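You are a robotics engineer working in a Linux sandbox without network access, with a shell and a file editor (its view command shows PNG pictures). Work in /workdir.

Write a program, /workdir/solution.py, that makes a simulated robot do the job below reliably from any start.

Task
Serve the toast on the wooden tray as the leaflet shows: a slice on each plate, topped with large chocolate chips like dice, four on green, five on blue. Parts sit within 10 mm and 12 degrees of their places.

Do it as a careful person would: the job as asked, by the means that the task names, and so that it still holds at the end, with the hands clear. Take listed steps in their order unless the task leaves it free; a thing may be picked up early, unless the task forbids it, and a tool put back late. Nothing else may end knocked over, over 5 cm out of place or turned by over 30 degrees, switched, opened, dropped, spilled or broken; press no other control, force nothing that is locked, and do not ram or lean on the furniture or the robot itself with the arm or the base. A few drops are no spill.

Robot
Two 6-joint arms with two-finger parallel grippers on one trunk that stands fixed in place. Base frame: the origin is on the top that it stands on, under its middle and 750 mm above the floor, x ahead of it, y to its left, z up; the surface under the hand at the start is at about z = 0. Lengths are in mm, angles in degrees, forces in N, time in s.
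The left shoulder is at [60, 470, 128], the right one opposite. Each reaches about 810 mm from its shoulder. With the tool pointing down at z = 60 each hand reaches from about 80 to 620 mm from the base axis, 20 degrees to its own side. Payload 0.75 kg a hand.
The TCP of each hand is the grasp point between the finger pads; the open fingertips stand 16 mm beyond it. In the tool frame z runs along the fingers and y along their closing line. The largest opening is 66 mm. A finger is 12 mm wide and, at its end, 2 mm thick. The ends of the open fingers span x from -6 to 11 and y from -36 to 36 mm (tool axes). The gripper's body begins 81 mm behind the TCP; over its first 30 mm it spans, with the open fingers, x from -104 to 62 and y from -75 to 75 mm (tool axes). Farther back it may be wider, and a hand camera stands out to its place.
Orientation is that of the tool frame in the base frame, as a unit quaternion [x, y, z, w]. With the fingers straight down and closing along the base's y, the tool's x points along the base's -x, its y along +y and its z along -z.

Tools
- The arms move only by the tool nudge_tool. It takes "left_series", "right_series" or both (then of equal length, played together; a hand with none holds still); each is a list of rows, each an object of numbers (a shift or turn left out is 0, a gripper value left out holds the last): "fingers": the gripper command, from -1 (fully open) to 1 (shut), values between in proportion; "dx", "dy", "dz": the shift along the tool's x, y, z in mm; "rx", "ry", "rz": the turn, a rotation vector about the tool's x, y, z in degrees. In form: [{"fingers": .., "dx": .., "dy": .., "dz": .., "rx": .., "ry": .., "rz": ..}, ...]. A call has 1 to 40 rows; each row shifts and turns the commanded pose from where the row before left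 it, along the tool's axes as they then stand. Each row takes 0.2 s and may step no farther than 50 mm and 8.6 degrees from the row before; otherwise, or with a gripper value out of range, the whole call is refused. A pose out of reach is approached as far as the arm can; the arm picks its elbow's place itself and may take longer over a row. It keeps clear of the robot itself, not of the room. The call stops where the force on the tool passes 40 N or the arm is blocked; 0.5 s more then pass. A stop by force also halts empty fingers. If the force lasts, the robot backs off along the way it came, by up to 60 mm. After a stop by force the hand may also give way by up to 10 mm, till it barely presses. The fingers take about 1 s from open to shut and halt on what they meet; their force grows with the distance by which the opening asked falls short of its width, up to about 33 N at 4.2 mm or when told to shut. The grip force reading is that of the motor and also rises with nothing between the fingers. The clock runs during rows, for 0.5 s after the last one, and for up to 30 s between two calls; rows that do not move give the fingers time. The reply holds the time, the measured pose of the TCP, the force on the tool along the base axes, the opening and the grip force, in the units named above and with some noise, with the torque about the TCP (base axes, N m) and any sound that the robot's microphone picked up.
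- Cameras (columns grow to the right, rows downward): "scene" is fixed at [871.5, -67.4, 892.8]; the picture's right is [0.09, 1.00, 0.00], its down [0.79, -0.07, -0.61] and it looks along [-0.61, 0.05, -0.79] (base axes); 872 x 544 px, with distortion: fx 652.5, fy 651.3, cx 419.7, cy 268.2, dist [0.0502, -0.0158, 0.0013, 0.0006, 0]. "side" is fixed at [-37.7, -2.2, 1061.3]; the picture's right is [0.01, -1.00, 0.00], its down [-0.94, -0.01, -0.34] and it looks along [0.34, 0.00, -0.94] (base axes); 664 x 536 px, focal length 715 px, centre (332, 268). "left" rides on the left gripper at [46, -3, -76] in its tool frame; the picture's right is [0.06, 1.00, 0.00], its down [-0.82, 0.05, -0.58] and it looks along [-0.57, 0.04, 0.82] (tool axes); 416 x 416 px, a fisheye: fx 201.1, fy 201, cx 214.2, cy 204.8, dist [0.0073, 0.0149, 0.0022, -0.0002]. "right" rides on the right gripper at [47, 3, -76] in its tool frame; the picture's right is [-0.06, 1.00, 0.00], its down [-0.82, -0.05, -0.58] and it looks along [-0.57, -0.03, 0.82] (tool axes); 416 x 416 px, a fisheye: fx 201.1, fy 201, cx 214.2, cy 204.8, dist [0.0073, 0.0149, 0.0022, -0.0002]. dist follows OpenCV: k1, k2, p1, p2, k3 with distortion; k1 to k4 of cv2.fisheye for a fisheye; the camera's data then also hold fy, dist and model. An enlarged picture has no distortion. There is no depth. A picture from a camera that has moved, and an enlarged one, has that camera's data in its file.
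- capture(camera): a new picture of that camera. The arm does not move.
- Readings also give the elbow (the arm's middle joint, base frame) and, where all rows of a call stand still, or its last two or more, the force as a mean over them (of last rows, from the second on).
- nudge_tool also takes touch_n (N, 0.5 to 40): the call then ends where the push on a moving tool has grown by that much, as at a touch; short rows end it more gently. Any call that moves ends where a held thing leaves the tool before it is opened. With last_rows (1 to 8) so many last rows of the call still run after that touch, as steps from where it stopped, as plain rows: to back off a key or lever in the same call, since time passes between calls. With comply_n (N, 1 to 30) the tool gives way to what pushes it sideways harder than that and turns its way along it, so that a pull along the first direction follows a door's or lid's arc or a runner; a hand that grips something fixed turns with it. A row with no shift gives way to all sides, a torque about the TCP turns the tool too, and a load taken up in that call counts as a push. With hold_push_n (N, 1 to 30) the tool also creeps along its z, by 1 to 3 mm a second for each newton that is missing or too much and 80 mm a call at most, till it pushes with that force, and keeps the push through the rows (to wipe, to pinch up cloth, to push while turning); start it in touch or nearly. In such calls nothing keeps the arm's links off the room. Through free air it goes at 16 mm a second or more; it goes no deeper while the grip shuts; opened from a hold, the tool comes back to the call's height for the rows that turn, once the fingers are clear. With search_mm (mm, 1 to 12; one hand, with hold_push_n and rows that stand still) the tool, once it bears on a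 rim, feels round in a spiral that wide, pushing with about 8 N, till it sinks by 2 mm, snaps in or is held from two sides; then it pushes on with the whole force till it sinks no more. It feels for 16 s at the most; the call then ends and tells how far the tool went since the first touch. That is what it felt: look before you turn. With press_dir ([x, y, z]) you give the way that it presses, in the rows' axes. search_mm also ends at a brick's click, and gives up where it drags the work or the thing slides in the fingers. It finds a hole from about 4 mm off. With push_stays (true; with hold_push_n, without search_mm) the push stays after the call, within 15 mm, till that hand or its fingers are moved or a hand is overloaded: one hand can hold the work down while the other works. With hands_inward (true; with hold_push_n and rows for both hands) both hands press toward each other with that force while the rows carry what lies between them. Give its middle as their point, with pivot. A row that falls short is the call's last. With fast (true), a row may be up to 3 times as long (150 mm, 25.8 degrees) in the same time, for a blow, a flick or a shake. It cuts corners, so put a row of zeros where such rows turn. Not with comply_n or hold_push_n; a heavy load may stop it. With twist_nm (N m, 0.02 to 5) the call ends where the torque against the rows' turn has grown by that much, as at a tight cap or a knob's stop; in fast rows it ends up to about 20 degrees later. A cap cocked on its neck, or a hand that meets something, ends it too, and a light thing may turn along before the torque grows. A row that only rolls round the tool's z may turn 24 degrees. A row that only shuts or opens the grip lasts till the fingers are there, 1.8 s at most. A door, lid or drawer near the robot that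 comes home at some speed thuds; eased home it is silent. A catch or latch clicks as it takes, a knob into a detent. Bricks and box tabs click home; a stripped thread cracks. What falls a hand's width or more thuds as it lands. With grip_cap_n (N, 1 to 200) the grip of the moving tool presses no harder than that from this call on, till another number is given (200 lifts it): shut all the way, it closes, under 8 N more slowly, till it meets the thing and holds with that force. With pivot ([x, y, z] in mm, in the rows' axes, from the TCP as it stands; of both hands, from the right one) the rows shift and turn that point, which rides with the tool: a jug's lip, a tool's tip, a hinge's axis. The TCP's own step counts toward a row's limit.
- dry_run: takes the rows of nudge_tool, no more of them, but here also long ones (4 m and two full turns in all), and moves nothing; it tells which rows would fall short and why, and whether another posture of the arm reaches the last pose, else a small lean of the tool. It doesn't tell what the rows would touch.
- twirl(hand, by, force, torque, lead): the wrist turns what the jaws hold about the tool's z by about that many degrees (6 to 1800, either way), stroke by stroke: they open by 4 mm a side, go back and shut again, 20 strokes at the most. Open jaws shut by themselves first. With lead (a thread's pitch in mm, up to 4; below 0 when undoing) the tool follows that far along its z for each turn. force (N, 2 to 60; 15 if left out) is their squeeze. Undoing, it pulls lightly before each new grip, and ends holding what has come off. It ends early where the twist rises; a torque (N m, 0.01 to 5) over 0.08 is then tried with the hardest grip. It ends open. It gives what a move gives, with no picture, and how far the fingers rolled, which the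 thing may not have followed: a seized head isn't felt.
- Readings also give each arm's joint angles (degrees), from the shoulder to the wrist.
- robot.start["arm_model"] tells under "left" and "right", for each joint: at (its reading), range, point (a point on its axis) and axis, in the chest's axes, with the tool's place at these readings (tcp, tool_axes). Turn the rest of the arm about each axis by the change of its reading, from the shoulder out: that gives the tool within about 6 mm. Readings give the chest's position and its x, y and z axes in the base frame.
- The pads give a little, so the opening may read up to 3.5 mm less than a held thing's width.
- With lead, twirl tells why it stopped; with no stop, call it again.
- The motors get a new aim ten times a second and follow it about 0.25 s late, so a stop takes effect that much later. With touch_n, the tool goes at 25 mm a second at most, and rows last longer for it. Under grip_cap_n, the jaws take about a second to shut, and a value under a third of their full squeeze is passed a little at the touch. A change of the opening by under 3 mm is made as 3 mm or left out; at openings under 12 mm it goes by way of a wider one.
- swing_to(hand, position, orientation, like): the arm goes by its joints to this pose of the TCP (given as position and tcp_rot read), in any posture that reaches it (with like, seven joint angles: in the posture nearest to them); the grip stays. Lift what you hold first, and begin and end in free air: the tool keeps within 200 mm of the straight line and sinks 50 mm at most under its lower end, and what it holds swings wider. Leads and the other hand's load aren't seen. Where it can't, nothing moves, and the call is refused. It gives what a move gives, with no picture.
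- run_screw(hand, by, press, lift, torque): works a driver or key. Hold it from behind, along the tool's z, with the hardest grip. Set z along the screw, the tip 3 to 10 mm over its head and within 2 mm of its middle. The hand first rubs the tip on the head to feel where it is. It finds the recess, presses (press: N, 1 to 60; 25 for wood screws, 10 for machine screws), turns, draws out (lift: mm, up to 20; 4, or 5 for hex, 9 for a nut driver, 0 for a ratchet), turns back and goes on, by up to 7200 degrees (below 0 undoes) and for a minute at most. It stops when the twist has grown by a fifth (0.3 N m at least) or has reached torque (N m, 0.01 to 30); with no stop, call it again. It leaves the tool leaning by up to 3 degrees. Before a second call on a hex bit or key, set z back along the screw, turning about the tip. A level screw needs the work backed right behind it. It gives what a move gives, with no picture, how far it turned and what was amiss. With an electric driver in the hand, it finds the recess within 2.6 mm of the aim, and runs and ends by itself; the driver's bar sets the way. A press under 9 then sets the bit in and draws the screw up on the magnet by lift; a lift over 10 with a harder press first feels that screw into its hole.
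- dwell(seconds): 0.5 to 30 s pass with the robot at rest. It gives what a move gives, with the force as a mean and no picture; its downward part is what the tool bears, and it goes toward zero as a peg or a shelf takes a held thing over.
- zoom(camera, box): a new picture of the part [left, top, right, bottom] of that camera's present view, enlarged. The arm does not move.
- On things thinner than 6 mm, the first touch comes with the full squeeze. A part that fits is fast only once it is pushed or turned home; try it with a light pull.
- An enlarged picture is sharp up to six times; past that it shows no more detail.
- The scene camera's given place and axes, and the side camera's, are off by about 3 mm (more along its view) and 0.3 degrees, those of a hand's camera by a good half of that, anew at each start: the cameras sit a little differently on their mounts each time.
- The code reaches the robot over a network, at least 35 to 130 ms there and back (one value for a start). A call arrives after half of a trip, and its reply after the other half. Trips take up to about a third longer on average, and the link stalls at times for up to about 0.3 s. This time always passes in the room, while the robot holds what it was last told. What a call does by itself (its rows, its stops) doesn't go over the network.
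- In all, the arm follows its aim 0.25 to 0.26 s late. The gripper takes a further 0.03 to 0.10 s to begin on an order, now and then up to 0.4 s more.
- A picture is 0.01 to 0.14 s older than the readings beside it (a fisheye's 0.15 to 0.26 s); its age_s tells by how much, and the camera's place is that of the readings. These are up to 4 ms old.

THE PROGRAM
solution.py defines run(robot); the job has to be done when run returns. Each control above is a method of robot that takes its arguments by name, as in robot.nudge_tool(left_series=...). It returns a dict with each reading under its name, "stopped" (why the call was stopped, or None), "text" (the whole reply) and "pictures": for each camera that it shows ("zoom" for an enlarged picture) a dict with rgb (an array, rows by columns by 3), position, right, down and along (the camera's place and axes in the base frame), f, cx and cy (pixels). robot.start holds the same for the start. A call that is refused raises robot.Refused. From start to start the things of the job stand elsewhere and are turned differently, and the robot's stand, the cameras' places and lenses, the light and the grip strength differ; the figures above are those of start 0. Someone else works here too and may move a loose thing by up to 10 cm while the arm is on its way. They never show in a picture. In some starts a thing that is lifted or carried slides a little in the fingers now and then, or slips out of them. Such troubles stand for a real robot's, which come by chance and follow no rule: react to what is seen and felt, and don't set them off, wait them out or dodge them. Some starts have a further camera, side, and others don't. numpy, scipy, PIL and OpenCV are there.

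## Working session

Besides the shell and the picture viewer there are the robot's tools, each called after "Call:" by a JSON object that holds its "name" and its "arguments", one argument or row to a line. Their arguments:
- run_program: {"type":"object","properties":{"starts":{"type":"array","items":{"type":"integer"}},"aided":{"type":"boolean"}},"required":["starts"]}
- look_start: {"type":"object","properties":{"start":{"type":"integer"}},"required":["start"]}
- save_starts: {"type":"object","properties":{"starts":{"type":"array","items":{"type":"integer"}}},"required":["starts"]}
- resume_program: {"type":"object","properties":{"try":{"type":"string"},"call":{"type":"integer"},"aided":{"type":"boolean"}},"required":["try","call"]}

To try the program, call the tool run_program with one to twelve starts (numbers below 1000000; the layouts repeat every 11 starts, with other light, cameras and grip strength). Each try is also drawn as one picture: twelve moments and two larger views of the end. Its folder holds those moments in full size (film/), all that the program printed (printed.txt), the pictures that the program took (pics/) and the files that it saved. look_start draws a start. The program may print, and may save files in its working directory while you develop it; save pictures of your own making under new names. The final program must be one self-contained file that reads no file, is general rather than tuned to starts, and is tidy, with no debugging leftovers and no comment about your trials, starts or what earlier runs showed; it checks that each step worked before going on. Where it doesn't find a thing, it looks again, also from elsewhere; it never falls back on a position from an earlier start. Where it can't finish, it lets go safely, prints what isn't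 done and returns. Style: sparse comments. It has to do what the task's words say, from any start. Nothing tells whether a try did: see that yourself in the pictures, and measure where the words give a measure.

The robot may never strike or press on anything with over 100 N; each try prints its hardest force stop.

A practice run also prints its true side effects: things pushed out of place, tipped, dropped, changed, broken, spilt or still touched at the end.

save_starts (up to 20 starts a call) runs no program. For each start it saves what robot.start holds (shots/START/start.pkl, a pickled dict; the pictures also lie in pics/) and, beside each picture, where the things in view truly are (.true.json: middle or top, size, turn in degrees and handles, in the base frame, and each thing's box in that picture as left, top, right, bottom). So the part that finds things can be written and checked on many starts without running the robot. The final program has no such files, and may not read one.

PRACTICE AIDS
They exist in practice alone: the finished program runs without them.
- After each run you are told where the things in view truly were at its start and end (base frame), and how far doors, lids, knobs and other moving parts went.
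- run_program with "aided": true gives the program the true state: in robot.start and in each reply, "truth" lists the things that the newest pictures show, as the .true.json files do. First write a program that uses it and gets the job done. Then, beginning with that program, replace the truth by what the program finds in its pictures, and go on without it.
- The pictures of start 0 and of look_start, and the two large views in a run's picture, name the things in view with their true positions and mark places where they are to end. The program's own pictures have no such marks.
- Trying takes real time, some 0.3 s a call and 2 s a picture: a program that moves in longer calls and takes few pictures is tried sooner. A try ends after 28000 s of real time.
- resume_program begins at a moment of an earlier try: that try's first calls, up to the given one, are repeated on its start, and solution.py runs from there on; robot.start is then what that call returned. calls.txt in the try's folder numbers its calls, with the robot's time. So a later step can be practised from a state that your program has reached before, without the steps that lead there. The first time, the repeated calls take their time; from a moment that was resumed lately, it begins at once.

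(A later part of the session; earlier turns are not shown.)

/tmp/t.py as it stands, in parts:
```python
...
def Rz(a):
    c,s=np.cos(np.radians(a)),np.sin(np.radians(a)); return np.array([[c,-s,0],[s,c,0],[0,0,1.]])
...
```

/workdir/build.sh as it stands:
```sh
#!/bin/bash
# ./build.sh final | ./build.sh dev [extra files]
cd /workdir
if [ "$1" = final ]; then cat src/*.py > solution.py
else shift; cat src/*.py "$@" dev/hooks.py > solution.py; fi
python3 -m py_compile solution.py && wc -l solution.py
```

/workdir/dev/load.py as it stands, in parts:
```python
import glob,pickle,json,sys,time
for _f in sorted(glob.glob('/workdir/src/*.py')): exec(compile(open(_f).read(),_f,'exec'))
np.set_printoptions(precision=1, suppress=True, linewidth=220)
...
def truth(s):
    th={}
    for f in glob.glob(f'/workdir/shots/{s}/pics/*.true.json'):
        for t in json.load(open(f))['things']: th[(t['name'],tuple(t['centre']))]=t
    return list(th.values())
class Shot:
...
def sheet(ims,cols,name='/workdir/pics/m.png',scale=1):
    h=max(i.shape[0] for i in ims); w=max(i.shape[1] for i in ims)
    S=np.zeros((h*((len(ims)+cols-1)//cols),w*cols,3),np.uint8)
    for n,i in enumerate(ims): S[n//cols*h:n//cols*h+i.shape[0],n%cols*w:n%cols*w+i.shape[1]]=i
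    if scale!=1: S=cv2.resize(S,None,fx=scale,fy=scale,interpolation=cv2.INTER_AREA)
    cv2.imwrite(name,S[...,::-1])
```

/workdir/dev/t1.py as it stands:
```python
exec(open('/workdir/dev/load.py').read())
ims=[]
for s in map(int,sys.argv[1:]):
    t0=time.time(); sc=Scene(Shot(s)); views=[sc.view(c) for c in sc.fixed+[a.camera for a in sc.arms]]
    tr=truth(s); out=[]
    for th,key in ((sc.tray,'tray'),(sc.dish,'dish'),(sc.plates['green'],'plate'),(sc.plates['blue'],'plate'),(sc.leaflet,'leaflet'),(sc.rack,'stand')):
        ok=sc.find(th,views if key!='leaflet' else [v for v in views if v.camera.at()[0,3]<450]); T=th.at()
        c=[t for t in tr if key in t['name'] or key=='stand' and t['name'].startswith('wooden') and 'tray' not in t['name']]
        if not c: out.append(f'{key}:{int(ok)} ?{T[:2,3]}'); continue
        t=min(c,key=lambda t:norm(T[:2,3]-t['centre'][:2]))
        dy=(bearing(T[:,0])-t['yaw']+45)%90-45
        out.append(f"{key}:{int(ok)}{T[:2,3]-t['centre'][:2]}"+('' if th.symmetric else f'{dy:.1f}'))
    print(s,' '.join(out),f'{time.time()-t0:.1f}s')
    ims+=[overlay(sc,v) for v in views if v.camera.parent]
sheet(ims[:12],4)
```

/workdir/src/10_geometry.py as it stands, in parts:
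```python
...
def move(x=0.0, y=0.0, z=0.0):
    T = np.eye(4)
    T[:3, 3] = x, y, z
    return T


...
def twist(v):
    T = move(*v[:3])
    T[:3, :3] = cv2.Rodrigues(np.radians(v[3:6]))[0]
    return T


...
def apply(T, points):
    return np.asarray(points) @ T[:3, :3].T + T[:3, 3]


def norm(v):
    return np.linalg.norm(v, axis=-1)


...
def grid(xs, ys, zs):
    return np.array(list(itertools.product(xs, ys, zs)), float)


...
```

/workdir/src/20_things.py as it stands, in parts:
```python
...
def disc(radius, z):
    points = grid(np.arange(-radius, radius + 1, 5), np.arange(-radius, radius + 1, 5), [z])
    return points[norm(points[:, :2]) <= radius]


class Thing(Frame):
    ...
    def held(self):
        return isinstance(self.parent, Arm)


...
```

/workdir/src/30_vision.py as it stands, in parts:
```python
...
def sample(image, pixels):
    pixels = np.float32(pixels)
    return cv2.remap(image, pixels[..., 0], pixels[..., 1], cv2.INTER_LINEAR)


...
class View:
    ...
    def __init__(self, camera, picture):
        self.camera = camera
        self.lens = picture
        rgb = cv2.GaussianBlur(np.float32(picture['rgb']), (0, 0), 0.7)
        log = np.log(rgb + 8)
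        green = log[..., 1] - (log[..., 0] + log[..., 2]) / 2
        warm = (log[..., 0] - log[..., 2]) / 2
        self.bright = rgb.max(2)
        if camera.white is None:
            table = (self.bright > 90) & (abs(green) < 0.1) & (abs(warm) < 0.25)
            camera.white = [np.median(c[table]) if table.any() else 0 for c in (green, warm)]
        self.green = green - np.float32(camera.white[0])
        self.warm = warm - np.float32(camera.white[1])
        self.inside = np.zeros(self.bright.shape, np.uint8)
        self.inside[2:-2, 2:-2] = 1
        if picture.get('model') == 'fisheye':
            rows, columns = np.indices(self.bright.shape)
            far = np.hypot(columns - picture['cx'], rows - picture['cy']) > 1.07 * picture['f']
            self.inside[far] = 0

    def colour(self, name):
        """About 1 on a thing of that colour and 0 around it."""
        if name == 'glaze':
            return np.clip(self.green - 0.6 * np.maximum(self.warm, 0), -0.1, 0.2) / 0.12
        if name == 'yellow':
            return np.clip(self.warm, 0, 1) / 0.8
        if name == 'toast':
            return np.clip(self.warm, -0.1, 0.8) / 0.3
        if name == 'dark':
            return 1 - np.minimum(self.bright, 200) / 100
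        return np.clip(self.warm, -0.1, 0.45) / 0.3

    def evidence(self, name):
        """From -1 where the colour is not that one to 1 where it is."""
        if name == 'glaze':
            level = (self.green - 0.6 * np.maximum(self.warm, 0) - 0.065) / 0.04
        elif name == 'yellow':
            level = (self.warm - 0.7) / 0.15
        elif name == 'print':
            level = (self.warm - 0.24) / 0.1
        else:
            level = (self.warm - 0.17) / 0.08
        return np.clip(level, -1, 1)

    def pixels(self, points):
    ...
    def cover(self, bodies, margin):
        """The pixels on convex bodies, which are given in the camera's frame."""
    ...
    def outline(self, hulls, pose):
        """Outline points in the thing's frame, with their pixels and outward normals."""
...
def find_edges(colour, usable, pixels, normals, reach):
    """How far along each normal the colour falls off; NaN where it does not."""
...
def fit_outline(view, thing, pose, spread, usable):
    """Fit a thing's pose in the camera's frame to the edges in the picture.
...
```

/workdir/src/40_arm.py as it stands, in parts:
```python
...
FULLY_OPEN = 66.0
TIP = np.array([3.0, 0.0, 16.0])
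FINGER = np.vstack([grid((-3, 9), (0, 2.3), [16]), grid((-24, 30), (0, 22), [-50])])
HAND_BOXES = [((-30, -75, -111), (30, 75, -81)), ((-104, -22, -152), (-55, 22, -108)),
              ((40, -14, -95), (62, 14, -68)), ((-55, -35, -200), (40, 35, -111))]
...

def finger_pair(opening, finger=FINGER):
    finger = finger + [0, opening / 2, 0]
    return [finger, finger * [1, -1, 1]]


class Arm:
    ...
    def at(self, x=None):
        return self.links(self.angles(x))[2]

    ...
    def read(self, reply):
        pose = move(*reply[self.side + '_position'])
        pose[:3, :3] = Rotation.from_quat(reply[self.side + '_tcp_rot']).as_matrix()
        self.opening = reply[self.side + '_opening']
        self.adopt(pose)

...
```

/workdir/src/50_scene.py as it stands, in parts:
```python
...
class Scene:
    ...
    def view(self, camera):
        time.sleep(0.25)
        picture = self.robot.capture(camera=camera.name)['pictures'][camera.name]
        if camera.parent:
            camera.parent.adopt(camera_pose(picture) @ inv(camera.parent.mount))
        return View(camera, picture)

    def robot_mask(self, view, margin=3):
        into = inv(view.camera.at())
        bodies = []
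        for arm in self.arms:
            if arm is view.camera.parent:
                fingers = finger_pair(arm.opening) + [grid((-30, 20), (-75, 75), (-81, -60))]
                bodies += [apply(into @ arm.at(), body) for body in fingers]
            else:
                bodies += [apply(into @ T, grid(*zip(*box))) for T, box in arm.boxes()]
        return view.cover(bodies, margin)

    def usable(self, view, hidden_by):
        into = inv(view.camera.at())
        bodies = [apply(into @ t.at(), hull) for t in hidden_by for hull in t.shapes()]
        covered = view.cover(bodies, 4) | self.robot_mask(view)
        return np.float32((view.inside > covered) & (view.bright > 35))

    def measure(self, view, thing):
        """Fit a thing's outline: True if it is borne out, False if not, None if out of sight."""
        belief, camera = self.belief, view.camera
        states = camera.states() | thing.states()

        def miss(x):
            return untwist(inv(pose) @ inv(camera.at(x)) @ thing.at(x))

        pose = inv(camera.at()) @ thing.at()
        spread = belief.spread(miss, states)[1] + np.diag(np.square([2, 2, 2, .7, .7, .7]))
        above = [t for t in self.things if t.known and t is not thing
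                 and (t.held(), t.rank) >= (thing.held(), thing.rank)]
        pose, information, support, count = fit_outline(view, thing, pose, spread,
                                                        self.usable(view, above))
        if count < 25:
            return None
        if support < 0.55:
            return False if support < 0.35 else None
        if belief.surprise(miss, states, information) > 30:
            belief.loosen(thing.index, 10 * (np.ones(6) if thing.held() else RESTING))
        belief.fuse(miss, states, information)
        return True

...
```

View /workdir/pics/m.png

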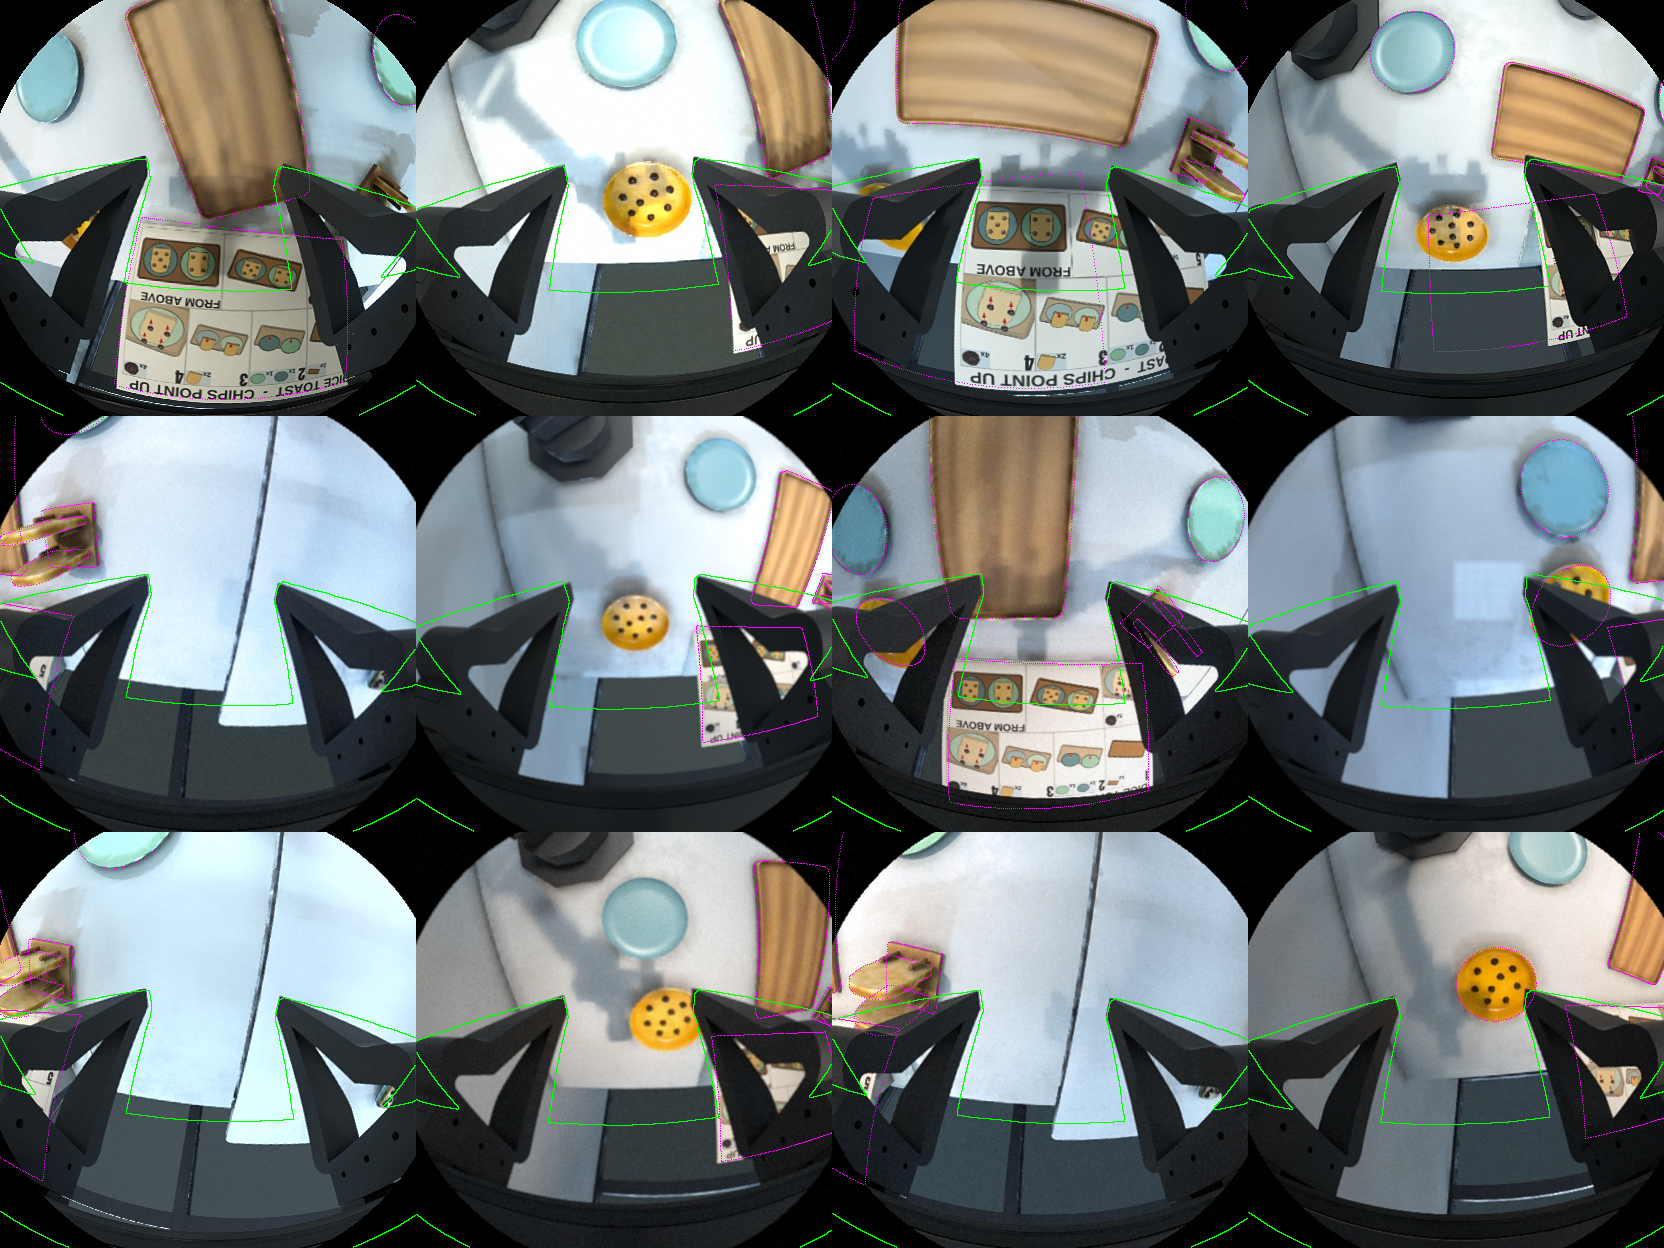

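```bash
cd /workdir && cat > dev/t2.py <<'E'
exec(open('/workdir/dev/load.py').read())
# colours of things
rows={}
for s in range(20):
    sc=Scene(Shot(s)); views=[sc.view(c) for c in sc.fixed+[a.camera for a in sc.arms]]
    tr=truth(s)+truth((s+11)%22 if s+11<20 else s-11 if s>=11 else s)
    for v in views:
        u=sc.usable(v,[]); into=inv(v.camera.at()); done=set()
        for t in tr:
            k=[k for k in ('tray','green','blue','dish') if k in t['name']]
            if not k or k[0] in done: continue
            k=k[0]; done.add(k)
            P=apply(move(*t['centre'][:2])@Rz(t['yaw']),disc(50,12))
            px=v.pixels(apply(into,P))[None]; ok=sample(u,px)[0]>.99
            if ok.mean()>.7: rows.setdefault(k,[]).append([s,'slr'.index(v.camera.name[0])]+[np.percentile(sample(c,px)[0][ok],p) for c in (v.green,v.warm) for p in (20,50,80)]+[np.median(sample(v.bright,px)[0][ok])])
        P=grid(range(50,450,10),range(-500,500,10),[0]); px=v.pixels(apply(into,P))[None]; ok=(sample(u,px)[0]>.99)
        for t in tr:
            if 'chip' not in t['name']: ok&=norm(P[:,:2]-t['centre'][:2])>max(t['size'])*.75
        if ok.sum()>50: rows.setdefault('table',[]).append([s,'slr'.index(v.camera.name[0])]+[np.percentile(sample(c,px)[0][ok],p) for c in (v.green,v.warm) for p in (10,50,90)]+[np.median(sample(v.bright,px)[0][ok])])
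np.set_printoptions(precision=2)
for k,r in rows.items():
    r=np.array(r); print(k,len(r))
    for p in (0,10,50,90,100): print('  ',p,np.percentile(r[:,2:],p,0))
E
python3 dev/t2.py
cat > dev/t3.py <<'E'
exec(open('/workdir/dev/load.py').read())
from scipy.optimize import least_squares
V=[]
for s in range(20):
    sc=Scene(Shot(s))
    for a in sc.arms: V.append((sc.view(a.camera),inv(a.mount),a.opening))
print([v[2] for v in V])
def hull(p): return np.vstack([grid((p[0],p[1]),(0,p[2]),[p[3]]),grid((p[4],p[5]),(0,p[6]),[-30])])
p=np.array([-1,9,2.3,16,-5,24,13.]); p0=p.copy()
for reach in (12,8,5,3,3):
    E=[]
    for v,M,op in V:
        H=finger_pair(op,hull(p)); pts,px,n=v.outline(H,M); k=pts[:,2]>-22
        e,vis=find_edges(v.colour('dark'),np.float32(v.inside),px[k],n[k],reach); f=~np.isnan(e)
        # barycentric weights in the hull
        pts=pts[k][f]; sg=np.sign(pts[:,1]); t=(pts[:,2]-p[3])/(-30-p[3]); lo=p[0]+t*(p[4]-p[0]); hi=p[1]+t*(p[5]-p[1]); a=(pts[:,0]-lo)/(hi-lo); b=(abs(pts[:,1])-op/2)/(p[2]+t*(p[6]-p[2]))
        E.append((sg,t,a,b,n[k][f],(px[k]+e[:,None]*n[k])[f]))
    def res1(p,i,D=np.eye(4)):
        v,M,op=V[i]; sg,t,a,b,n,tg=E[i]
        lo=p[0]+t*(p[4]-p[0]); hi=p[1]+t*(p[5]-p[1])
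        P=np.c_[lo+a*(hi-lo),sg*(op/2+b*(p[2]+t*(p[6]-p[2]))),p[3]+t*(-30-p[3])]
        return ((v.pixels(apply(M@D,P))-tg)*n).sum(1)
    r=least_squares(lambda p:np.r_[np.concatenate([res1(p,i) for i in range(len(V))])/5,(p-p0)/[5,5,.5,5,10,3,10]],p,loss='soft_l1'); p=r.x
    print(reach,p,np.median(abs(r.fun))*5)
D=np.array([least_squares(lambda d:np.r_[res1(p,i,twist(np.r_[d[:3],0,0,0])@move(46,0,-76)@twist(np.r_[0,0,0,d[3:]])@move(-46,0,76)),d/[3,3,3,.3,.3,.3]],np.zeros(6),loss='cauchy').x for i in range(len(V))])
np.set_printoptions(precision=2); print(D.mean(0),D.std(0),D[::2].mean(0),D[1::2].mean(0))
ims=[]
for v,M,op in V[:8]:
    im=cv2.resize(v.lens['rgb'],None,fx=4,fy=4,interpolation=cv2.INTER_CUBIC)
    for u in v.outline(finger_pair(op,hull(p)),M)[1]: cv2.circle(im,tuple(map(int,u*4+2)),1,(0,255,0),-1)
    ims.append(im[600:1000,400:1260])
sheet(ims,2)
E
python3 dev/t3.py
```

```text
tray 59
   0 [ -0.01   0.     0.01   0.13   0.19   0.2  147.05]
   10 [  0.     0.01   0.02   0.23   0.24   0.26 156.14]
   50 [  0.02   0.03   0.04   0.33   0.34   0.35 187.65]
   90 [  0.05   0.06   0.06   0.37   0.39   0.4  224.23]
   100 [  0.06   0.07   0.07   0.43   0.44   0.46 240.16]
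green 38
   0 [-0.01  0.01  0.05 -0.16 -0.14 -0.13 72.7 ]
   10 [  0.02   0.09   0.11  -0.11  -0.11  -0.11 183.79]
   50 [  0.15   0.16   0.17  -0.06  -0.04  -0.03 225.62]
   90 [  0.19   0.19   0.2   -0.01  -0.     0.   253.84]
   100 [  0.2    0.21   0.22   0.02   0.04   0.05 254.78]
blue 54
   0 [ -0.03   0.05   0.06  -0.27  -0.26  -0.23 114.06]
   10 [  0.04   0.07   0.08  -0.17  -0.16  -0.15 150.47]
   50 [  0.09   0.09   0.1   -0.11  -0.11  -0.1  185.31]
   90 [  0.11   0.11   0.12  -0.06  -0.05  -0.04 228.07]
   100 [  0.12   0.13   0.13  -0.04  -0.02  -0.   254.51]
dish 48
   0 [  0.09   0.2    0.24   0.25   0.29   0.38 131.97]
   10 [  0.13   0.29   0.39   0.39   0.56   0.73 154.14]
   50 [  0.37   0.51   0.8    0.67   0.86   1.14 201.87]
   90 [  0.61   1.09   1.31   1.01   1.43   1.65 244.  ]
   100 [  0.72   1.22   1.35   1.09   1.58   1.69 254.15]
table 80
   0 [ -0.03  -0.01  -0.    -0.14  -0.11  -0.06 134.65]
   10 [ -0.02  -0.01  -0.    -0.09  -0.04   0.01 173.36]
   50 [ -0.01  -0.     0.01  -0.03   0.01   0.04 197.68]
   90 [ -0.     0.     0.05   0.     0.04   0.11 236.39]
   100 [ -0.     0.01   0.23   0.05   0.07   0.63 254.16]
[66.0, 66.0, 66.1, 66.1, 66.0, 66.0, 65.9, 65.9, 66.1, 66.1, 66.0, 66.0, 66.1, 66.1, 66.0, 66.0, 66.1, 66.1, 65.9, 65.9, 66.0, 66.0, 66.0, 66.0, 66.0, 66.0, 65.9, 65.9, 66.0, 66.0, 66.0, 66.0, 66.0, 66.0, 66.1, 66.1, 65.9, 65.9, 66.0, 66.0]
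12 [-0.7  8.8  2.3 16.1 -8.3 20.4 14.9] 1.599919777517963
8 [-0.6  8.8  2.3 16.1 -8.7 19.7 16.7] 1.606017678322011
5 [-0.7  8.9  2.3 16.  -8.6 20.4 14.2] 1.5765763541359128
3 [-0.5  9.   2.3 16.  -8.6 20.8 12.7] 1.4433953850788455
3 [-0.4  9.   2.3 15.9 -8.7 20.9 12.4] 1.4409814010958075
[-0.22  0.17 -0.04  0.09  0.07  0.03] [1.08 1.02 1.74 0.2  0.12 0.15] [-0.22 -0.28 -0.36 -0.02  0.04 -0.  ] [-0.23  0.62  0.29  0.2   0.09  0.06]
```

View /workdir/pics/m.png

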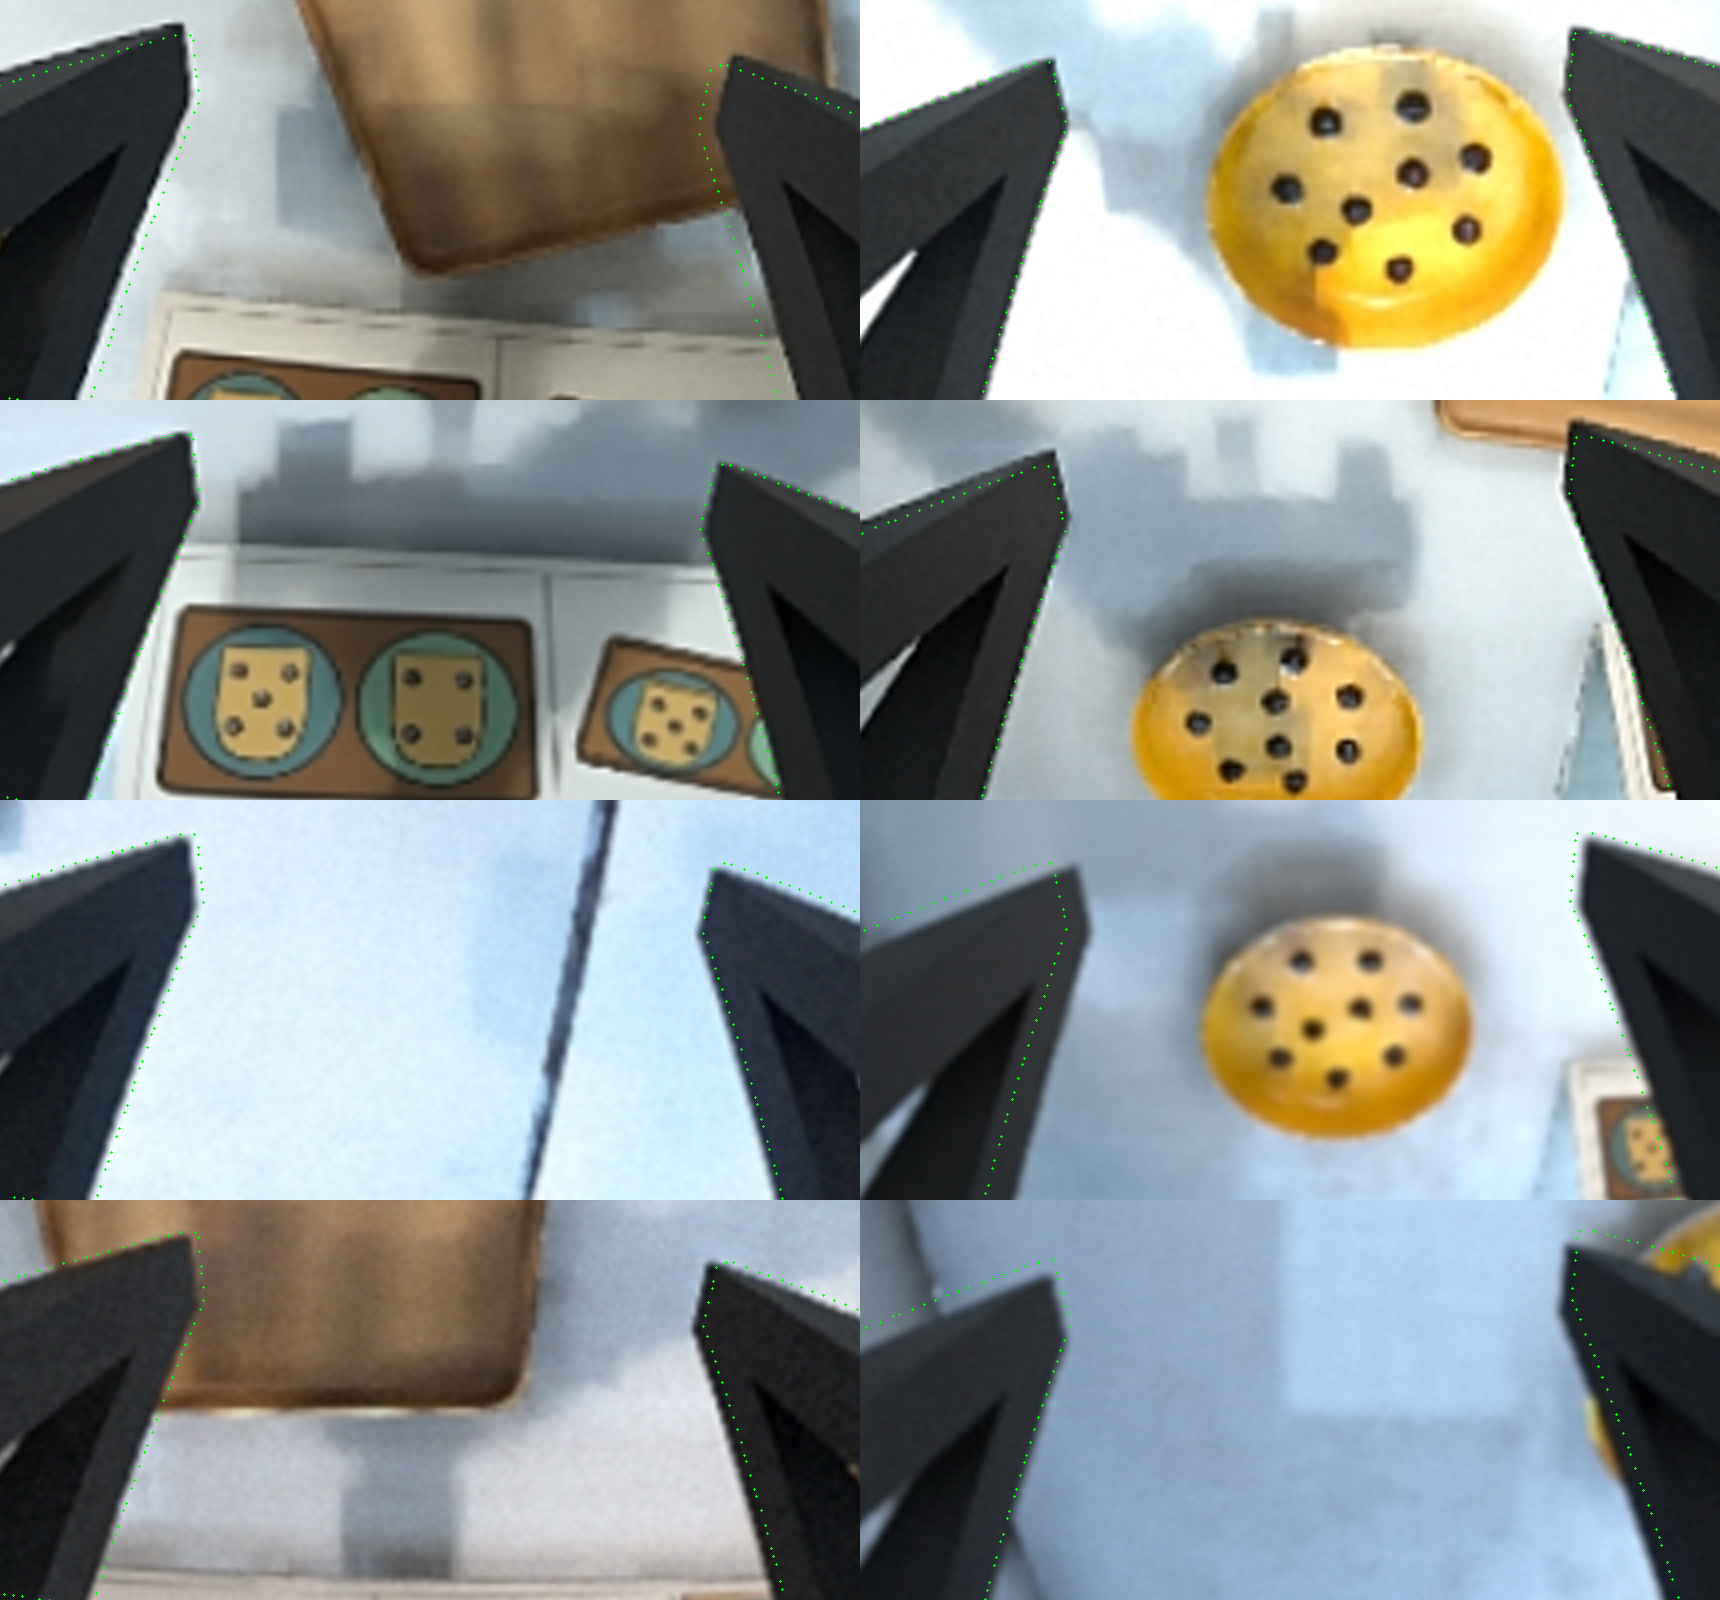

